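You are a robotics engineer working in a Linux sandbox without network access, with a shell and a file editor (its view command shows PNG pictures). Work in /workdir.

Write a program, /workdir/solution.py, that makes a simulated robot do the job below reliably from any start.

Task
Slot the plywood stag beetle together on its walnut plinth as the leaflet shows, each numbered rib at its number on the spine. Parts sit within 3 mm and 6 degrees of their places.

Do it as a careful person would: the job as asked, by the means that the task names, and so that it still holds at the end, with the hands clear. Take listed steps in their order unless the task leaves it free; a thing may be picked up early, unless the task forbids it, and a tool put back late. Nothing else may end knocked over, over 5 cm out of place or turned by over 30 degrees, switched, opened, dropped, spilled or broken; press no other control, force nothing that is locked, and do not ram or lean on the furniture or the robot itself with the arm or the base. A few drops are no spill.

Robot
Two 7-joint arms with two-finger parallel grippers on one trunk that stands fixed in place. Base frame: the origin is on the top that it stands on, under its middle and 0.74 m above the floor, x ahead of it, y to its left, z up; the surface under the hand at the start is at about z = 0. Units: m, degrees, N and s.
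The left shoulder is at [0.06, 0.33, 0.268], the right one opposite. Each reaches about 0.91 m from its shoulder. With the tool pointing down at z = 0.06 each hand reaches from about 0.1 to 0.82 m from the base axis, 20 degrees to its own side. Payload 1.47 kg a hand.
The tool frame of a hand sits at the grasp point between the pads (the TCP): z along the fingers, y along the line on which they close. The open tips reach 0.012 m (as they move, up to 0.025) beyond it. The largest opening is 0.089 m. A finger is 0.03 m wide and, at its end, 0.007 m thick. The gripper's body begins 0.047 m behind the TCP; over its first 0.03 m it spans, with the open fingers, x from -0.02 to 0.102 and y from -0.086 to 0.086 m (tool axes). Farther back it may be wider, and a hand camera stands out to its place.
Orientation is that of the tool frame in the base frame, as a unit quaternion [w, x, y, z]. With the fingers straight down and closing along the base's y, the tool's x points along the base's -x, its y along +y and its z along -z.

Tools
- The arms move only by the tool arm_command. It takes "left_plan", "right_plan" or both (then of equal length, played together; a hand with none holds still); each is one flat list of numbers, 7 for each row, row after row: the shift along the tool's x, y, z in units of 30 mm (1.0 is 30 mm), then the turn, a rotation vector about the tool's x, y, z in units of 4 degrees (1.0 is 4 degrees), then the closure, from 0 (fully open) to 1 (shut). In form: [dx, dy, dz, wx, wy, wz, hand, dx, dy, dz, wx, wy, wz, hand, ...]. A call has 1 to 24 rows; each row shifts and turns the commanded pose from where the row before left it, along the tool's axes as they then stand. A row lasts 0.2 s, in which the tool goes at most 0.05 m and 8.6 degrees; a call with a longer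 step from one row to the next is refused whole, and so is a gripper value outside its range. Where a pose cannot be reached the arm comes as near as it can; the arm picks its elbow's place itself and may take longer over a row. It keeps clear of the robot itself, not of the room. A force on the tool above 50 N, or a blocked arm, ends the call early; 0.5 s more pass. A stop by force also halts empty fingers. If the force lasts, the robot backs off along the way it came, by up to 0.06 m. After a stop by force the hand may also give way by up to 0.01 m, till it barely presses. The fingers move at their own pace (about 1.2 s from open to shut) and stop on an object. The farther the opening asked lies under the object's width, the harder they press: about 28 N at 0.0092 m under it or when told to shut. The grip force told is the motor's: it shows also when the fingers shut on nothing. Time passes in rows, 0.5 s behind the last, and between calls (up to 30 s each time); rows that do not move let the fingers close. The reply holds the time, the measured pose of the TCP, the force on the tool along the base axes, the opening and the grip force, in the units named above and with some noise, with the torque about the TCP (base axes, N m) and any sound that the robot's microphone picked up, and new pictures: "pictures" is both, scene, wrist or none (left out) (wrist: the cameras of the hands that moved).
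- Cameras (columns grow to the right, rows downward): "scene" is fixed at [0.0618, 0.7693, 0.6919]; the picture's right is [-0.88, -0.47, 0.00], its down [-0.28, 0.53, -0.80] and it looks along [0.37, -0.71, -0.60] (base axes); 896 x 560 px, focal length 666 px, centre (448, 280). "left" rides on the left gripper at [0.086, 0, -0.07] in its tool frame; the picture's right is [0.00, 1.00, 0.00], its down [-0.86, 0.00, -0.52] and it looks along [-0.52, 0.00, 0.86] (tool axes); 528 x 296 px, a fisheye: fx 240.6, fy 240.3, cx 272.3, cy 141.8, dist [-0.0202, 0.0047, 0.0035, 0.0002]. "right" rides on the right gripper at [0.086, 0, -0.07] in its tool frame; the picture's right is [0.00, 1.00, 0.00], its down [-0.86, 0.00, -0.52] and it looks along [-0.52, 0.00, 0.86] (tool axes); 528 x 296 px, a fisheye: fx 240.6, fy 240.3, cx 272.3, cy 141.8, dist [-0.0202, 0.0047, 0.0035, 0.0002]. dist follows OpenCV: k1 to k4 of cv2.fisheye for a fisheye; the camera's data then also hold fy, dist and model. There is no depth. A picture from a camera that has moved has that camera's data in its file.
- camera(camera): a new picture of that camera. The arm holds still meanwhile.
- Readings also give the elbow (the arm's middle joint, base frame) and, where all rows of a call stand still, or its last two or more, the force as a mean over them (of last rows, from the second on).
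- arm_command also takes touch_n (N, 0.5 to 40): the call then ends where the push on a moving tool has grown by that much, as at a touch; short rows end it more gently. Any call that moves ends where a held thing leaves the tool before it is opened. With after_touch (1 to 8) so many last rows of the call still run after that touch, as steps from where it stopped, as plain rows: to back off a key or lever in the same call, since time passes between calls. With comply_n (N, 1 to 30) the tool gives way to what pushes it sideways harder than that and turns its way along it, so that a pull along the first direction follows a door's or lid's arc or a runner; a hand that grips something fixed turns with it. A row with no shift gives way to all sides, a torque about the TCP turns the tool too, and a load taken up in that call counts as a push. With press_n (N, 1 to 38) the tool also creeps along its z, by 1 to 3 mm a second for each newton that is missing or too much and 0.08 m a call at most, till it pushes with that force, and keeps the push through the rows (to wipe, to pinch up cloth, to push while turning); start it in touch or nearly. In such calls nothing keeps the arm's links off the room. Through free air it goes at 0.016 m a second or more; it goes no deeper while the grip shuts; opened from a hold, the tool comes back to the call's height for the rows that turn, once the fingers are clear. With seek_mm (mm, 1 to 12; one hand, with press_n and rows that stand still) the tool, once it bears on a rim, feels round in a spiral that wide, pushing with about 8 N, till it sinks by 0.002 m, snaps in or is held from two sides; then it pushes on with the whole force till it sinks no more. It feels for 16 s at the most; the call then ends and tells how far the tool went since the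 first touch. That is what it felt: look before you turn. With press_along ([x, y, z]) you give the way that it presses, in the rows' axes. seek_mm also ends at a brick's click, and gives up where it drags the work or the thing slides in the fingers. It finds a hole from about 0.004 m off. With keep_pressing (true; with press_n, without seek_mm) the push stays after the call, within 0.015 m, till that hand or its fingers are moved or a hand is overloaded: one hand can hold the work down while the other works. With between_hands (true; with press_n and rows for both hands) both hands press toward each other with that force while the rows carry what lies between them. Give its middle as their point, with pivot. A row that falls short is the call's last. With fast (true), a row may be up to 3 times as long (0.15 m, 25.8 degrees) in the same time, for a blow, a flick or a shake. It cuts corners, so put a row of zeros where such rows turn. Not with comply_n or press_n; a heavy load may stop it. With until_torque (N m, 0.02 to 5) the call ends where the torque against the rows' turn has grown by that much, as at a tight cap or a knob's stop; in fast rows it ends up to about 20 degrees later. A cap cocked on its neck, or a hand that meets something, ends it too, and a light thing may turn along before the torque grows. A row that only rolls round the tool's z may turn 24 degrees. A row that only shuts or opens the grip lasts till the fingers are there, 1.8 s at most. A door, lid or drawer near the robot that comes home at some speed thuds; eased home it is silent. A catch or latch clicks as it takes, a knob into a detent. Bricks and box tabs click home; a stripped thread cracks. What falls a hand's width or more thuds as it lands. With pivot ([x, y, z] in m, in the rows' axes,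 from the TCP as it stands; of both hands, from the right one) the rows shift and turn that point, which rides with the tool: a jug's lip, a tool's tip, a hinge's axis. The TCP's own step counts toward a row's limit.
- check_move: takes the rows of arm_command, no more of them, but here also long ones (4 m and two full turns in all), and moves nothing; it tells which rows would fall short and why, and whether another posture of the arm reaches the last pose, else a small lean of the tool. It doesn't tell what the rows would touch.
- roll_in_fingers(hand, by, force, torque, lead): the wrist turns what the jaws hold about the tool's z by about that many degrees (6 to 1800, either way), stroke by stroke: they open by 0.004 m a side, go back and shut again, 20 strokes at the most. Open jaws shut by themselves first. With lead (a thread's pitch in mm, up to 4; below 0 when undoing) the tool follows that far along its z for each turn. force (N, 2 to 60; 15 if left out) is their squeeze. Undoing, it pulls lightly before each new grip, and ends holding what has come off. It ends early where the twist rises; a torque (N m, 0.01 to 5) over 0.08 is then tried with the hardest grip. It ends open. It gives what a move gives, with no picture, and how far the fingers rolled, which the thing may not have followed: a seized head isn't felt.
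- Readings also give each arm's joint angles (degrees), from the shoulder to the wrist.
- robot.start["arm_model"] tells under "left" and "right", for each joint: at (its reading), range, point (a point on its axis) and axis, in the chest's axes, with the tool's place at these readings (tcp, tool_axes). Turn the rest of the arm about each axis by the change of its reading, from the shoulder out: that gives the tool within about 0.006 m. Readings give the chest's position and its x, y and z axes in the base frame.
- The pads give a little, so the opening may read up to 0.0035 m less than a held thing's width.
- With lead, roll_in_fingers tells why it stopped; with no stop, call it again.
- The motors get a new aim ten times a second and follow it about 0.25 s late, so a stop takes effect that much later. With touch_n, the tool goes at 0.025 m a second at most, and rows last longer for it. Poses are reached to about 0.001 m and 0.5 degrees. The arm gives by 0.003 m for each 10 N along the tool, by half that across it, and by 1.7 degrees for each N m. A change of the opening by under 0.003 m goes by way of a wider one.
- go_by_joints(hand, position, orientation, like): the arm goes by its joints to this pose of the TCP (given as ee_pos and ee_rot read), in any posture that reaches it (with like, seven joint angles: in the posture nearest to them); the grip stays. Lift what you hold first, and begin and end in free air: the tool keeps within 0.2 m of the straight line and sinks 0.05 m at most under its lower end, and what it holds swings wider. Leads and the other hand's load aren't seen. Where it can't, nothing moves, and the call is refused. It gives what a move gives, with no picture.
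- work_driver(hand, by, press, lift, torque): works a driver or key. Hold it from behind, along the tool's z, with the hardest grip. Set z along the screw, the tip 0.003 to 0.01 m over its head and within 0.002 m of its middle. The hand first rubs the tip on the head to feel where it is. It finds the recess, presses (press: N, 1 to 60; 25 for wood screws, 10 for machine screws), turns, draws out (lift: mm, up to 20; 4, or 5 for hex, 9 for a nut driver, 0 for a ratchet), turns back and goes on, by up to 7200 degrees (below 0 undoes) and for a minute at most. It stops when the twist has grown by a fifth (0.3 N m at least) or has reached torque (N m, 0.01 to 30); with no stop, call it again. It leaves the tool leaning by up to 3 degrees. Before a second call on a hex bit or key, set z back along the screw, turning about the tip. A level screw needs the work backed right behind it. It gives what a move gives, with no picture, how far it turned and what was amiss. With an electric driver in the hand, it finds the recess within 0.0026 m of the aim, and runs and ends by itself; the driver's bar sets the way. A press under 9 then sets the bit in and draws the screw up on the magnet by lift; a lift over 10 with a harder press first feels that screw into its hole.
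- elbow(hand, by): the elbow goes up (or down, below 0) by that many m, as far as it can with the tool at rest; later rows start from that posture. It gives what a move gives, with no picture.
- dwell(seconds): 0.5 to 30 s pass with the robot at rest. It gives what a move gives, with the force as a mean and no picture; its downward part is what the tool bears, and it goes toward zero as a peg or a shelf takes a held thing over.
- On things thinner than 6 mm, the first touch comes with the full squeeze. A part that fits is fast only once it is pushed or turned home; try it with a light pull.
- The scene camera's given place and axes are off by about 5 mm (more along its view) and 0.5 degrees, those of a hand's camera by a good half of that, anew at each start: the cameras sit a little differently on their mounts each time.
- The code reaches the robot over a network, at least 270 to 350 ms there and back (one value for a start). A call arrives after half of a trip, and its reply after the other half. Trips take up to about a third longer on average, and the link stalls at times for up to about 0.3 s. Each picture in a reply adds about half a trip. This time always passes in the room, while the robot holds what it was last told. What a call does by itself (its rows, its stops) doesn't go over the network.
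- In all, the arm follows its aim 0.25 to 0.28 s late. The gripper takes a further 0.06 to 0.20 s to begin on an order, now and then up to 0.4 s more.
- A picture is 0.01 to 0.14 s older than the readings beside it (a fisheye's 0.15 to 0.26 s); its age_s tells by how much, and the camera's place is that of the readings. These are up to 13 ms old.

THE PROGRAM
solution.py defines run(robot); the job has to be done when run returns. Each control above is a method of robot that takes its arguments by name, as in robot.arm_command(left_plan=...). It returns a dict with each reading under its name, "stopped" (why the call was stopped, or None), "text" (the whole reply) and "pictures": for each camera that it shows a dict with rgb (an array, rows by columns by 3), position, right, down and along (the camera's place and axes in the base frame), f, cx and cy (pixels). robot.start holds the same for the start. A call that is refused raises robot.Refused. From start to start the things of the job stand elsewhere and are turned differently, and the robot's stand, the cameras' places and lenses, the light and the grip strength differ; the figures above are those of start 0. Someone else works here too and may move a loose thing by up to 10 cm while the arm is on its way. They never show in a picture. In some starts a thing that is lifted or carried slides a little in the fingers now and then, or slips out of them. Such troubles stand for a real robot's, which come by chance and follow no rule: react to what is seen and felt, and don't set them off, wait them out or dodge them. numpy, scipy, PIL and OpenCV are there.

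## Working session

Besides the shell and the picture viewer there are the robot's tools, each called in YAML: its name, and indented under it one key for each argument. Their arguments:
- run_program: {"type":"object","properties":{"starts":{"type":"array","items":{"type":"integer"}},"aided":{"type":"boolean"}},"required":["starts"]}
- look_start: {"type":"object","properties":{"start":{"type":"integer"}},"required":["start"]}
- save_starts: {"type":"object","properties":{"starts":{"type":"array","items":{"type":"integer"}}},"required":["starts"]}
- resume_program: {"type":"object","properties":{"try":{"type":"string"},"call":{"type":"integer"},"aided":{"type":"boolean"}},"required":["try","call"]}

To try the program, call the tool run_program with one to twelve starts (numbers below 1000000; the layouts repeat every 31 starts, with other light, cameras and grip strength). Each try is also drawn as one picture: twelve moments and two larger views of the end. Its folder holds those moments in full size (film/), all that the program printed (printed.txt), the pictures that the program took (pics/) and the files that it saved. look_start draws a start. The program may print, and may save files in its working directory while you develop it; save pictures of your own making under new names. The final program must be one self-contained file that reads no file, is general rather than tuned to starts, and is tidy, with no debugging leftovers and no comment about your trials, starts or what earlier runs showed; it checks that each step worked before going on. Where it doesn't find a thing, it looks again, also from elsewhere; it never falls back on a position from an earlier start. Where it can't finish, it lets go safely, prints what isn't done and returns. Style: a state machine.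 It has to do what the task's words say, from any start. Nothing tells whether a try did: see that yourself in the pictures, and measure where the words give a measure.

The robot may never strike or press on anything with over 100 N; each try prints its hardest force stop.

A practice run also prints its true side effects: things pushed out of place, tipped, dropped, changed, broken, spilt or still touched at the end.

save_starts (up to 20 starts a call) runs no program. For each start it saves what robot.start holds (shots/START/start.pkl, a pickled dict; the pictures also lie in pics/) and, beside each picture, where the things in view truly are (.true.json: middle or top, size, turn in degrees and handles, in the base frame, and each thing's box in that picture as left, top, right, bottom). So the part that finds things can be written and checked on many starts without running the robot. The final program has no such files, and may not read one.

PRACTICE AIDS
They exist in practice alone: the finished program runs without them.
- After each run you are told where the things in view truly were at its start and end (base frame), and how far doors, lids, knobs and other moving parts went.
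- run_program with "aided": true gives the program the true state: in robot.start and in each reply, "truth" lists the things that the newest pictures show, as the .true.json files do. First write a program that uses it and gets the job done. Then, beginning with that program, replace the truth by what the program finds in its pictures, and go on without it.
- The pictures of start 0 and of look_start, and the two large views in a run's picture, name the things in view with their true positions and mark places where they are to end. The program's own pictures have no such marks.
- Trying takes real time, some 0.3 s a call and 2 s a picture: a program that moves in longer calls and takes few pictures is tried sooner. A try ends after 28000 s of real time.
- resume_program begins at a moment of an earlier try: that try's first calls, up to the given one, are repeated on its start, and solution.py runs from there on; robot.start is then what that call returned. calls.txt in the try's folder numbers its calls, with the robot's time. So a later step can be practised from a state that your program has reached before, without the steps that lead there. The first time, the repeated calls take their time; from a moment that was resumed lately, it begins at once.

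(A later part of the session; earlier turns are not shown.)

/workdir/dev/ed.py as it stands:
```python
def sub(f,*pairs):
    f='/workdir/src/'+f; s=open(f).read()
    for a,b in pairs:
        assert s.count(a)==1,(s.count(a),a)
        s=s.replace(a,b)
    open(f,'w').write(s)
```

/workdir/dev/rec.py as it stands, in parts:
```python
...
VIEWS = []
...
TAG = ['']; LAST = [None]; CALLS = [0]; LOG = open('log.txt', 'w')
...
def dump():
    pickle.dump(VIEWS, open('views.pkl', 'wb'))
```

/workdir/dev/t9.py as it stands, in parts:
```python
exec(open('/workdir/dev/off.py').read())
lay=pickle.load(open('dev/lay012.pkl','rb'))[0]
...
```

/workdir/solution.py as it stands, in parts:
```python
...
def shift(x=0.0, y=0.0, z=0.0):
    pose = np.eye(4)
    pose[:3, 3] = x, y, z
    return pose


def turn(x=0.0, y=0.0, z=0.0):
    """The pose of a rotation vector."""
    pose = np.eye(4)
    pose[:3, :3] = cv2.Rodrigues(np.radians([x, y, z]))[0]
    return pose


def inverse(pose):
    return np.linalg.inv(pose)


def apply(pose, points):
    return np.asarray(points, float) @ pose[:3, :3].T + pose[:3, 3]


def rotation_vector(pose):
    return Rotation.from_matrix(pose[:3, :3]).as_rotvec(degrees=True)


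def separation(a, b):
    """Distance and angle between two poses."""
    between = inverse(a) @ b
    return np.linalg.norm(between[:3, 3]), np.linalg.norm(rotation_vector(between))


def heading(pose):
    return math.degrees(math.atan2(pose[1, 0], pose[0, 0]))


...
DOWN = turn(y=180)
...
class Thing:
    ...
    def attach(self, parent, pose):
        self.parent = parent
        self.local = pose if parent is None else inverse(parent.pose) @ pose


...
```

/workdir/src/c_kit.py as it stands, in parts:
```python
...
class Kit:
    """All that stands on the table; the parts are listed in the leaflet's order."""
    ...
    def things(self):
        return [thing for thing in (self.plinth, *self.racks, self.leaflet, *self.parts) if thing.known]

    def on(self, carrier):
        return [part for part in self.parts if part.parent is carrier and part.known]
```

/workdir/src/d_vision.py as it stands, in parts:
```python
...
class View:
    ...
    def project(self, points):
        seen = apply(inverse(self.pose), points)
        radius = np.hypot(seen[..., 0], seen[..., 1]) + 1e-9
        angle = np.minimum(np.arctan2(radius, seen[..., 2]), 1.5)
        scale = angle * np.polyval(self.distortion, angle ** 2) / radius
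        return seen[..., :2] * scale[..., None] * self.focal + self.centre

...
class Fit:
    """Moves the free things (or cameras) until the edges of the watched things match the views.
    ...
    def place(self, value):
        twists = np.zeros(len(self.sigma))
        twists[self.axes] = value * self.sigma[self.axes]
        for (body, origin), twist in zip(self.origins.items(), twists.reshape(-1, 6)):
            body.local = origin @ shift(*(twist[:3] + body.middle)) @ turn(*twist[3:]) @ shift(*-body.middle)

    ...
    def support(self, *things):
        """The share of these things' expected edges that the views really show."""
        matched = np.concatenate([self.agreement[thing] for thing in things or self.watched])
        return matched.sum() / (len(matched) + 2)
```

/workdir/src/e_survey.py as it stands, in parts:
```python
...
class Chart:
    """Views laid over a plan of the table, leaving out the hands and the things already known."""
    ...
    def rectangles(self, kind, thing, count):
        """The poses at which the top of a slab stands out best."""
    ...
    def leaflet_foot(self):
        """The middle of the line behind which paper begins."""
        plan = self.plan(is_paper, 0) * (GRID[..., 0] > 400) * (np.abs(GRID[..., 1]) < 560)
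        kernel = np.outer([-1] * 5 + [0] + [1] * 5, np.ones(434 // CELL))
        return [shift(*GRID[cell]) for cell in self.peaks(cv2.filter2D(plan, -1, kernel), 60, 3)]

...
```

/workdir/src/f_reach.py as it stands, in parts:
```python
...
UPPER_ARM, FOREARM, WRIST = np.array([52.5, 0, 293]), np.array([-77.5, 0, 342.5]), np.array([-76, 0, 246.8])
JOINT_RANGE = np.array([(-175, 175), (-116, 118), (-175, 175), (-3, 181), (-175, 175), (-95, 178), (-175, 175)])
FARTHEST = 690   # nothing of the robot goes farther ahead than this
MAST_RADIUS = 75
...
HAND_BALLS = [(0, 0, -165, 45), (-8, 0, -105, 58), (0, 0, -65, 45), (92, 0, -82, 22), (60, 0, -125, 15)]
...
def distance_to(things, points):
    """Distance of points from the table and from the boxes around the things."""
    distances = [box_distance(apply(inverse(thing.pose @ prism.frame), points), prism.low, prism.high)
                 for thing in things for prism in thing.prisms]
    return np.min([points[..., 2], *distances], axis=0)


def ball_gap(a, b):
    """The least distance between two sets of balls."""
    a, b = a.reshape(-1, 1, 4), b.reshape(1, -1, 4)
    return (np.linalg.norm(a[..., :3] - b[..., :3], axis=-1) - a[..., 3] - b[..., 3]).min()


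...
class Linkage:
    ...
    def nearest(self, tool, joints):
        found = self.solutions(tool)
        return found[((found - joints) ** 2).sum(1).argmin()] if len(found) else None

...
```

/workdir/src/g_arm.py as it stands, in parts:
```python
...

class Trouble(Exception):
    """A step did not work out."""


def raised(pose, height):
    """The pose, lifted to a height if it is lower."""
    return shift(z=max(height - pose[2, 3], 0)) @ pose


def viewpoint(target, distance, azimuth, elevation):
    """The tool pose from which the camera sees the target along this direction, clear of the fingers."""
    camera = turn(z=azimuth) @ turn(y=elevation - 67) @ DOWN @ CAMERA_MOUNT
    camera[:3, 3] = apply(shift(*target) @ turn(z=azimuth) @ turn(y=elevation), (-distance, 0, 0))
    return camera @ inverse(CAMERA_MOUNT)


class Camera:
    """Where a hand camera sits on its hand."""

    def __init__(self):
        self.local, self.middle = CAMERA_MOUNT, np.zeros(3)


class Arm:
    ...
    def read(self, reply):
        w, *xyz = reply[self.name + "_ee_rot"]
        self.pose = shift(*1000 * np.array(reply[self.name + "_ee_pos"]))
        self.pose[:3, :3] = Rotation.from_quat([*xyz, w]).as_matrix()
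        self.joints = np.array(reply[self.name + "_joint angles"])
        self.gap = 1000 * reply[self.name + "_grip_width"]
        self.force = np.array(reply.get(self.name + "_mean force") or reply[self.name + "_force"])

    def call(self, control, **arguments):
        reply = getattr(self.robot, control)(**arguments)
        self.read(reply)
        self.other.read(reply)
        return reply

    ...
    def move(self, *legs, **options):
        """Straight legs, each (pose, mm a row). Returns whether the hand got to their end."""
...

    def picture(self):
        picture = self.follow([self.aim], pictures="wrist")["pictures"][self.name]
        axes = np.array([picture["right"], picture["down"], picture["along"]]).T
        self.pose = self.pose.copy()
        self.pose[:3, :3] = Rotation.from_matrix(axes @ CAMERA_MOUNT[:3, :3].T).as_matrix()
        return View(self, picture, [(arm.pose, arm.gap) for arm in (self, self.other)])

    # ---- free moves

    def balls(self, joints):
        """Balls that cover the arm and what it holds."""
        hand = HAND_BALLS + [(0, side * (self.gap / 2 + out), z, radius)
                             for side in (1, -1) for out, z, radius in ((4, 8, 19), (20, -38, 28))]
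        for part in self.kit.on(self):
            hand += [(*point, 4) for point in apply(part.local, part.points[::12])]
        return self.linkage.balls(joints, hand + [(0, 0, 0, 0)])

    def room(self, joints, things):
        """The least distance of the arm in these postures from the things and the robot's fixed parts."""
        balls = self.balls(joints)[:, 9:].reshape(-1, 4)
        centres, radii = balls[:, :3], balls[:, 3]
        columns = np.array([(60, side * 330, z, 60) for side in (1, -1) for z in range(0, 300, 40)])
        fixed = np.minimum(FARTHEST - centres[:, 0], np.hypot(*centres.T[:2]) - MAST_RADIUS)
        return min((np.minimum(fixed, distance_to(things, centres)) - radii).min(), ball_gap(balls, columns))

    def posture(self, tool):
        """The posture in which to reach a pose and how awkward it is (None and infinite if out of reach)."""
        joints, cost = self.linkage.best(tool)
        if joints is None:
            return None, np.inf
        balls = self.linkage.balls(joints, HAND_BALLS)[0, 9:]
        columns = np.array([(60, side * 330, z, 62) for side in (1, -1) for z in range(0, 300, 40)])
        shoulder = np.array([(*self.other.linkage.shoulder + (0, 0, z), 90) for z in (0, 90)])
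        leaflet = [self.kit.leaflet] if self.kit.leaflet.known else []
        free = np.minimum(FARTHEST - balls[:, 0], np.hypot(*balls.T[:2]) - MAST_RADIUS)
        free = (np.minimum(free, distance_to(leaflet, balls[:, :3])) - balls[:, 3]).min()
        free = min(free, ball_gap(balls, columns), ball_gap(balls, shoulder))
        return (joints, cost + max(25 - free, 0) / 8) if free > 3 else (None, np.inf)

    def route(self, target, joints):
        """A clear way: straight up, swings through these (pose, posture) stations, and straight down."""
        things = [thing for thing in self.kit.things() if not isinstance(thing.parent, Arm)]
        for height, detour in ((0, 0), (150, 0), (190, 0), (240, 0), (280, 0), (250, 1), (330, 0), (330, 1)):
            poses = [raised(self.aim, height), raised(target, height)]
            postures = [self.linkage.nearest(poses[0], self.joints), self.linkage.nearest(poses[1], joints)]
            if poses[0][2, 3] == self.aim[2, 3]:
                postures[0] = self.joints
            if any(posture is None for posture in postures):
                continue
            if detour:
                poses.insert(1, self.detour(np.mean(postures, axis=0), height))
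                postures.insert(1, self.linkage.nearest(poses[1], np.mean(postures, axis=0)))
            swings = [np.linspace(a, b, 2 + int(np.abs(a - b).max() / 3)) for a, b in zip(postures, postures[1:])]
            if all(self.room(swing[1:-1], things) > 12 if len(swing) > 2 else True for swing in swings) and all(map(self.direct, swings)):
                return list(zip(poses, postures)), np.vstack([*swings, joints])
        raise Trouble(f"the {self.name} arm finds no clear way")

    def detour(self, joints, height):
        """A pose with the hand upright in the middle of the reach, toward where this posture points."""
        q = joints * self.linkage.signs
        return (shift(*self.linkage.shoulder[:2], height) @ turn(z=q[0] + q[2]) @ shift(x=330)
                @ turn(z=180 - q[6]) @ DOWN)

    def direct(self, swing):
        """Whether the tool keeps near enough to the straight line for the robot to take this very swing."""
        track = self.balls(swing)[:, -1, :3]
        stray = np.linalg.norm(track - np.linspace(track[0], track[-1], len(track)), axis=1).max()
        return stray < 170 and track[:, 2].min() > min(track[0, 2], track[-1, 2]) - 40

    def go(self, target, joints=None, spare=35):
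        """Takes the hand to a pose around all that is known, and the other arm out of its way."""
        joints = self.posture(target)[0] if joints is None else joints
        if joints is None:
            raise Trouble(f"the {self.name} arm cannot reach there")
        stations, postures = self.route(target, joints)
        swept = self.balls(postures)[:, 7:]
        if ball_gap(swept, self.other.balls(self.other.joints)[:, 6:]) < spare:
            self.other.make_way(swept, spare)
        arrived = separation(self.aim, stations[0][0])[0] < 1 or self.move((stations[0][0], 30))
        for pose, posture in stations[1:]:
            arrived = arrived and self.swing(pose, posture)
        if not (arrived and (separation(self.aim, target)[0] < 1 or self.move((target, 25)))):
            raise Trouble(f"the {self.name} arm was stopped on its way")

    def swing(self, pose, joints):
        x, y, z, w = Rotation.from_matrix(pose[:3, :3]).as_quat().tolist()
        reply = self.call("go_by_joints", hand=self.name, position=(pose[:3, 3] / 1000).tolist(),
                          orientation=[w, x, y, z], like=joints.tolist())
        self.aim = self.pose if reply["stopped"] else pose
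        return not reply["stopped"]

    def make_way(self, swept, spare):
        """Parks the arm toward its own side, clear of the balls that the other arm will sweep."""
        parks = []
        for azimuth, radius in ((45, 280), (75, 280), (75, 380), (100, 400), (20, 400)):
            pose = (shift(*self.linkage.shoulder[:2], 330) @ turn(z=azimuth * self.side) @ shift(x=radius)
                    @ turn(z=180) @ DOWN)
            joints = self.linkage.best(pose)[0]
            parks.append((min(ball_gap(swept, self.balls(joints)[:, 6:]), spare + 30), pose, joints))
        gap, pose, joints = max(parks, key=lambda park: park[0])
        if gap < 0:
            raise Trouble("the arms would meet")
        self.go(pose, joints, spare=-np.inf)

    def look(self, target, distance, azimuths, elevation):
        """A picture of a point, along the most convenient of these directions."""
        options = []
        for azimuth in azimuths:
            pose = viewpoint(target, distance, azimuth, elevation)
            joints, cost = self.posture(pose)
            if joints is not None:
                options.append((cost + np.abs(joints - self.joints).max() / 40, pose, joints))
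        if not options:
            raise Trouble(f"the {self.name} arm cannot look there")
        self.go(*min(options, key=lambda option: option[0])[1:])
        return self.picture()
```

```bash
cd /workdir && python - <<'EOF'
s=open('src/g_arm.py').read()
i=s.index('    # ---- free moves')
s=s[:i]+'''    # ---- free moves

    def balls(self, joints):
        """Balls that cover the arm and what it holds; the last one marks the TCP."""
        hand = HAND_BALLS + [(0, side * (self.gap / 2 + out), z, radius)
                             for side in (1, -1) for out, z, radius in ((4, 8, 19), (20, -38, 28))]
        for part in self.kit.on(self):
            hand += [(*point, 4) for point in apply(part.local, part.points[::12])]
        return self.linkage.balls(joints, hand + [(0, 0, 0, 0)])

    def self_room(self, balls):
        """The least distance of forearm and hand from the robot's fixed parts and the wall."""
        outer = balls[:, 9:].reshape(-1, 4)
        fixed = [(60, side * 330, z, 62) for side in (1, -1) for z in range(0, 300, 40)]
        fixed += [(*self.linkage.shoulder, 95), (*self.other.linkage.shoulder, 112)]
        limits = np.minimum(FARTHEST - outer[:, 0], np.hypot(*outer.T[:2]) - MAST_RADIUS) - outer[:, 3]
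        return min(limits.min(), ball_gap(outer, np.array(fixed)))

    @staticmethod
    def room(balls, things):
        """The least distance of forearm and hand from the table and the things."""
        return (distance_to(things, balls[:, 9:, :3]) - balls[:, 9:, 3]).min()

    def posture(self, tool):
        """The posture in which to reach a pose and how awkward it is (None and infinite if out of reach)."""
        joints, cost = self.linkage.best(tool)
        if joints is None:
            return None, np.inf
        balls = self.linkage.balls(joints, HAND_BALLS)
        free = min(self.self_room(balls), self.room(balls, [self.kit.leaflet] if self.kit.leaflet.known else []))
        return (joints, cost + max(25 - free, 0) / 8) if free > 3 else (None, np.inf)

    def routes(self, target, joints):
        """Clear ways: straight up, swings through (pose, posture) stations, straight down. With the balls swept."""
        for height, detour in ((0, 0), (150, 0), (190, 0), (240, 0), (280, 0), (250, 1), (330, 0), (330, 1)):
            poses = [raised(self.aim, height), raised(target, height)]
            postures = [self.linkage.nearest(poses[0], self.joints), self.linkage.nearest(poses[1], joints)]
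            if poses[0][2, 3] == self.aim[2, 3]:
                postures[0] = self.joints
            if any(posture is None for posture in postures):
                continue
            if detour:
                poses.insert(1, self.detour(np.mean(postures, axis=0), height))
                postures.insert(1, self.linkage.nearest(poses[1], np.mean(postures, axis=0)))
            swings = [self.balls(np.linspace(a, b, 3 + int(np.abs(a - b).max() / 3)))
                      for a, b in zip(postures, postures[1:])]
            swept = np.vstack(swings)
            if self.room(swept, self.kit.resting()) > 8 and self.self_room(swept[1:]) > 0 and all(map(direct, swings)):
                yield list(zip(poses, postures)), np.vstack([swept, self.balls(joints)])[:, 4:]

    def detour(self, joints, height):
        """A pose with the hand upright in the middle of the reach, toward where this posture points."""
        q = joints * self.linkage.signs
        return (shift(*self.linkage.shoulder[:2], height) @ turn(z=q[0] + q[2]) @ shift(x=330)
                @ turn(z=180 - q[6]) @ DOWN)

    def gap_to(self, swept, joints=None):
        """The distance of this arm's moving links from the balls that the other arm sweeps."""
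        return ball_gap(swept, self.balls(self.joints if joints is None else joints)[:, 6:])

    def go(self, target, joints=None, priority=True):
        """Takes the hand to a pose around all that is known; with priority, the other arm gives way."""
        joints = self.posture(target)[0] if joints is None else joints
        if joints is None:
            raise Trouble(f"the {self.name} arm cannot reach there")
        for insist in (False, True)[:1 + priority]:
            for stations, swept in self.routes(target, joints):
                if insist:
                    self.other.make_way(swept)
                elif self.other.gap_to(swept) < min(ARMS_APART, self.other.gap_to(self.balls(self.joints)[:, 4:]) - 5):
                    continue
                if self.travel(stations, target):
                    return
        raise Trouble(f"the {self.name} arm finds no clear way")

    def travel(self, stations, target):
        """Follows a route. Returns False where the robot will not."""
        if separation(self.aim, stations[0][0])[0] > 1 and not self.move((stations[0][0], 30)):
            return False
        for pose, joints in stations[1:]:
            x, y, z, w = Rotation.from_matrix(pose[:3, :3]).as_quat().tolist()
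            try:
                reply = self.call("go_by_joints", hand=self.name, position=(pose[:3, 3] / 1000).tolist(),
                                  orientation=[w, x, y, z], like=joints.tolist())
            except self.robot.Refused:
                return False
            self.aim = self.pose if reply["stopped"] else pose
            if reply["stopped"]:
                raise Trouble(f"the {self.name} arm was stopped: {reply['stopped']}")
        return separation(self.aim, target)[0] < 1 or self.move((target, 25))

    def make_way(self, swept):
        """Parks the arm toward its own side, unless it is well clear of what the other arm will sweep."""
        if self.gap_to(swept) > 3 * ARMS_APART:
            return
        parks = []
        for azimuth, radius in ((45, 280), (75, 280), (75, 380), (100, 400), (20, 400)):
            pose = (shift(*self.linkage.shoulder[:2], 330) @ turn(z=azimuth * self.side) @ shift(x=radius)
                    @ turn(z=180) @ DOWN)
            joints = self.linkage.best(pose)[0]
            parks.append((min(self.gap_to(swept, joints), 3 * ARMS_APART), pose, joints))
        gap, pose, joints = max(parks, key=lambda park: park[0])
        if gap < 0:
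            raise Trouble("the arms would meet")
        self.go(pose, joints, priority=False)

    def look(self, target, sights, keep_clear=None):
        """A picture of a point along the best feasible sight, each (cost, distance, azimuth, elevation).

        With keep_clear, the balls of the other arm at its work, that arm stays where it is.
        """
        options = []
        for cost, *sight in sorted(sights):
            if len(options) > 2 and cost > options[2][0]:
                break
            pose = viewpoint(target, *sight)
            joints, awkward = self.posture(pose)
            if joints is None or self.room(self.balls(joints), self.kit.resting()) < 15:
                continue
            if keep_clear is None or self.gap_to(keep_clear, joints) > ARMS_APART + 5:
                options.append((cost + awkward / 2 + np.abs(joints - self.joints).max() / 100, pose, joints))
                options.sort(key=lambda option: option[0])
        for _, pose, joints in options[:6]:
            try:
                self.go(pose, joints, priority=keep_clear is None)
                return self.picture()
            except NoWay:
                continue
        raise NoWay(f"the {self.name} arm cannot look there")


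'''
s=s.replace('''raise Trouble(f"the {self.name} arm cannot reach there")''','''raise NoWay(f"the {self.name} arm cannot reach there")''')
s=s.replace('''raise Trouble(f"the {self.name} arm finds no clear way")''','''raise NoWay(f"the {self.name} arm finds no clear way")''')
s=s.replace('''raise Trouble("the arms would meet")''','''raise NoWay("the arms would meet")''')
s=s.replace('''class Trouble(Exception):
    """A step did not work out."""
''','''ARMS_APART = 20


class Trouble(Exception):
    """A step did not work out."""


class NoWay(Trouble):
    """An arm cannot get where it is wanted."""
''')
s=s.replace('''class Camera:''','''def direct(swing):
    """Whether the TCP keeps near enough to the straight line for the robot to take this very swing."""
    track = swing[:, -1, :3]
    stray = np.linalg.norm(track - np.linspace(track[0], track[-1], len(track)), axis=1).max()
    return stray < 170 and track[:, 2].min() > min(track[0, 2], track[-1, 2]) - 40


class Camera:''')
open('src/g_arm.py','w').write(s)
import sys; sys.path.insert(0,'dev')
from ed import sub
sub('c_kit.py',('''    def on(self, carrier):''','''    def resting(self):
        """The things that no hand holds."""
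        return [thing for thing in self.things() if thing.parent is None or isinstance(thing.parent, Thing)]

    def on(self, carrier):'''))
sub('f_reach.py',('(-3, 181)','(-3, 179)'))
EOF
cat > src/h_scout.py <<'EOF'
# ---------------------------------------------------------------- looking around

ROUGHLY = (5, 5, 2, 0, 0, 3)   # uncertainties: mm along and degrees about a thing's axes
SLID = (3, 3, 0, 0, 0, 1)
MOUNTED = (3, 3, 4, 0.3, 0.3, 0.3)
LOOKOUTS = [[(490, 170), (530, 440), (290, 450)], [(400, 60), (420, 330), (230, 560)]]


def sights(distances, azimuths, elevations, slack=(0, 20, -20, 40, -40)):
    """Ways of looking, (cost, distance, azimuth, elevation); earlier distances and elevations are preferred."""
    return [(near + low + abs(off) / 25, distance, azimuth + off, elevation)
            for near, distance in enumerate(distances) for low, elevation in enumerate(elevations)
            for azimuth in azimuths for off in slack]


class Scout:
    """Finds the things on the table."""

    def __init__(self, kit, arms):
        self.kit, self.arms = kit, arms
        self.views, self.rounds = [], 0

    def overview(self):
        """New pictures of the whole table, from other places than the last time."""
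        self.views = [arm.look((x, y * arm.side, 0), sights([430], [180], [98, 88]))
                      for arm in self.arms for x, y in LOOKOUTS[self.rounds % 2]]
        self.rounds += 1

    def look(self, target, ways):
        """A picture by the arm for which the target lies better."""
        first, second = sorted(self.arms, key=lambda arm: abs(math.dist(target[:2], arm.linkage.shoulder[:2]) - 380))
        try:
            return first.look(target, ways)
        except NoWay:
            return second.look(target, ways)

    def settle(self, views, thing, poses, uncertainty, reaches=(6, 2)):
        """Fits a thing on the table, with what it carries, from each pose. Leaves it at the best fit."""
        fits = []
        for pose in poses:
            thing.attach(None, pose)
            fits.append(Fit(views, self.kit.things(), self.kit.stack(thing), {thing: uncertainty}).run(reaches))
        best = max(fits, key=Fit.evidence)
        best.place(best.value)
        return best

    def find_slab(self, slab, kind):
        """Finds a rack or the plinth in the overview."""
        before, slab.local = slab.local, None
        fits = []
        for pose in Chart(self.views, []).rectangles(kind, slab, 2):
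            view = min(self.views, key=lambda v: np.linalg.norm(v.project(pose[:3, 3]) - v.centre + (0, 40)))
            fits.append(self.settle([view], slab, [pose @ turn(z=angle) for angle in (0, 90, 180, 270)], ROUGHLY))
        best = max(fits, key=Fit.support, default=None)
        if best is None or best.support() < 0.5:
            slab.local = before
            raise Trouble(f"the {slab.name} is not to be seen")
        best.place(best.value)
        slab.local[2, 3] = 0

    def find_furniture(self):
        kit = self.kit
        for slab, kind in ((kit.plinth, is_walnut), (kit.racks[0], is_ply), (kit.racks[1], is_ply)):
            self.find_slab(slab, kind)
        self.calibrate(self.views)
        kit.leaflet.local = None
        feet = Chart(self.views, kit.things()).leaflet_foot()
        if not feet or self.settle(self.views, kit.leaflet, feet, (6, 15, 0, 0, 0, 2), (14, 4, 2)).support() < 0.35:
            kit.leaflet.local = None
            raise Trouble("the leaflet is not to be seen")

    def calibrate(self, views):
        """Fits where the cameras sit on the hands together with the plinth and the racks."""
        slabs = [self.kit.plinth, *self.kit.racks]
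        free = {**dict.fromkeys(slabs, SLID), **{arm.camera: MOUNTED for arm in self.arms}}
        return Fit(views, self.kit.things(), slabs, free).run((8, 3, 2))

    def circle_plinth(self):
        """Close pictures of the plinth by both hands, from several sides."""
        views, centre = [], self.kit.plinth.centre
        for arm in self.arms[::-1]:
            outward = math.degrees(math.atan2(*(centre - arm.linkage.shoulder)[1::-1]))
            for side, elevations in ((100, (55, 65)), (180, (85, 95)), (-100, (55, 65))):
                try:
                    views.append(arm.look(centre, sights((220, 270), [outward + side], elevations)))
                except NoWay:
                    continue
        return views

    def find_loose(self, part):
        """Finds a part that stands on the table in the overview, and makes sure of it from close by."""
        kit = self.kit
        part.attach(None, None)
        round_one = part in kit.eyes
        turns = [turn(z=angle) for angle in range(0, 1 if round_one else 180, 30)]
        uncertainty = (5, 5, 0, 0, 0, 0 if round_one else 12)
        spots = Chart(self.views, kit.things()).spots(is_yellow if round_one else is_wood, part, 3 if round_one else 16)
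        fits = [self.settle(self.views, part, [shift(*spot) @ t for t in turns], uncertainty, (7, 2)) for spot in spots]
        for fit in sorted(fits, key=Fit.evidence, reverse=True)[:3]:
            fit.place(fit.value)
            view = self.look(part.centre, sights((200, 260, 330), heading(part.pose) + np.array([90, -90]), (55, 70, 85),
                                                 range(-75, 91, 15)))
            if self.settle([view], part, [part.pose @ t for t in turns], uncertainty, (9, 3, 2)).support() > 0.6:
                return
        part.attach(None, None)
        raise Trouble(f"the {part.name} is not to be seen")


EOF
python - <<'EOF'
import sys; sys.path.insert(0,'/workdir/dev')
from ed import sub
sub('c_kit.py',('''        return [part for part in self.parts if part.parent is carrier and part.known]
''','''        return [part for part in self.parts if part.parent is carrier and part.known]

    def stack(self, thing):
        """A thing and all that it carries."""
        return [thing, *(carried for part in self.on(thing) for carried in self.stack(part))]
'''))
sub('d_vision.py',('''        return matched.sum() / (len(matched) + 2)
''','''        return matched.sum() / (len(matched) + 2)

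    def evidence(self):
        """The edges that show, less a penalty for those that should and do not."""
        matched = np.concatenate(list(self.agreement.values()))
        return matched.sum() - 1.5 * (~matched).sum()
'''))
EOF
cat >> dev/rec.py <<'EOF'
_fit_run = Fit.run
def _rec_run(self, *a, **k):
    _fit_run(self, *a, **k)
    if not QUIET[0]:
        moved = ['%s %s' % (getattr(b, 'name', 'cam'), (np.r_[apply(inverse(o) @ b.local, b.middle) - b.middle, rotation_vector(inverse(o) @ b.local)]).round(1)) for b, o in self.origins.items()]
        print('     fit v%d' % (len(VIEWS) - 1), '%.2f' % self.support(), '|', *moved, '|', *['%s %d/%d' % (t.name, m.sum(), len(m)) for t, m in self.agreement.items() if t in self.origins], file=LOG, flush=True)
    return self
Fit.run = _rec_run
QUIET = [0]
_settle = Scout.settle
def _rec_settle(self, views, thing, *a, **k):
    QUIET[0] = 1
    try: f = _settle(self, views, thing, *a, **k)
    finally: QUIET[0] = 0
    if len(views) < 3 or f.evidence() > 0:
        print('     settle v%d' % (len(VIEWS) - 1), thing.name, len(views), '%.2f %.0f' % (f.support(), f.evidence()), thing.pose[:3, 3].round(1), rotation_vector(thing.pose).round(), file=LOG, flush=True)
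    return f
Scout.settle = _rec_settle
EOF
cat > dev/e9.py <<'EOF'
def run(robot):
    kit=Kit(); L,R=Arm(robot,kit,'left'),Arm(robot,kit,'right'); L.other,R.other=R,L
    sc=Scout(kit,[L,R])
    try:
        TAG[0]='survey'; sc.overview(); sc.find_furniture()
        TAG[0]='cal'; sc.calibrate(sc.views+sc.circle_plinth())
        for p in (*kit.eyes,kit.neck):
            TAG[0]=p.name
            try: sc.find_loose(p)
            except Trouble as e: print(e)
    finally:
        dump()
        o={t.name:t.local for t in kit.things() if t.parent is None}; o.update({a.name:a.camera.local for a in (L,R)}); pickle.dump(o,open('lay.pkl','wb'))
EOF
cat src/*.py dev/rec.py dev/e9.py > solution.py && python -c "import solution"
```

```text
(no output)
```

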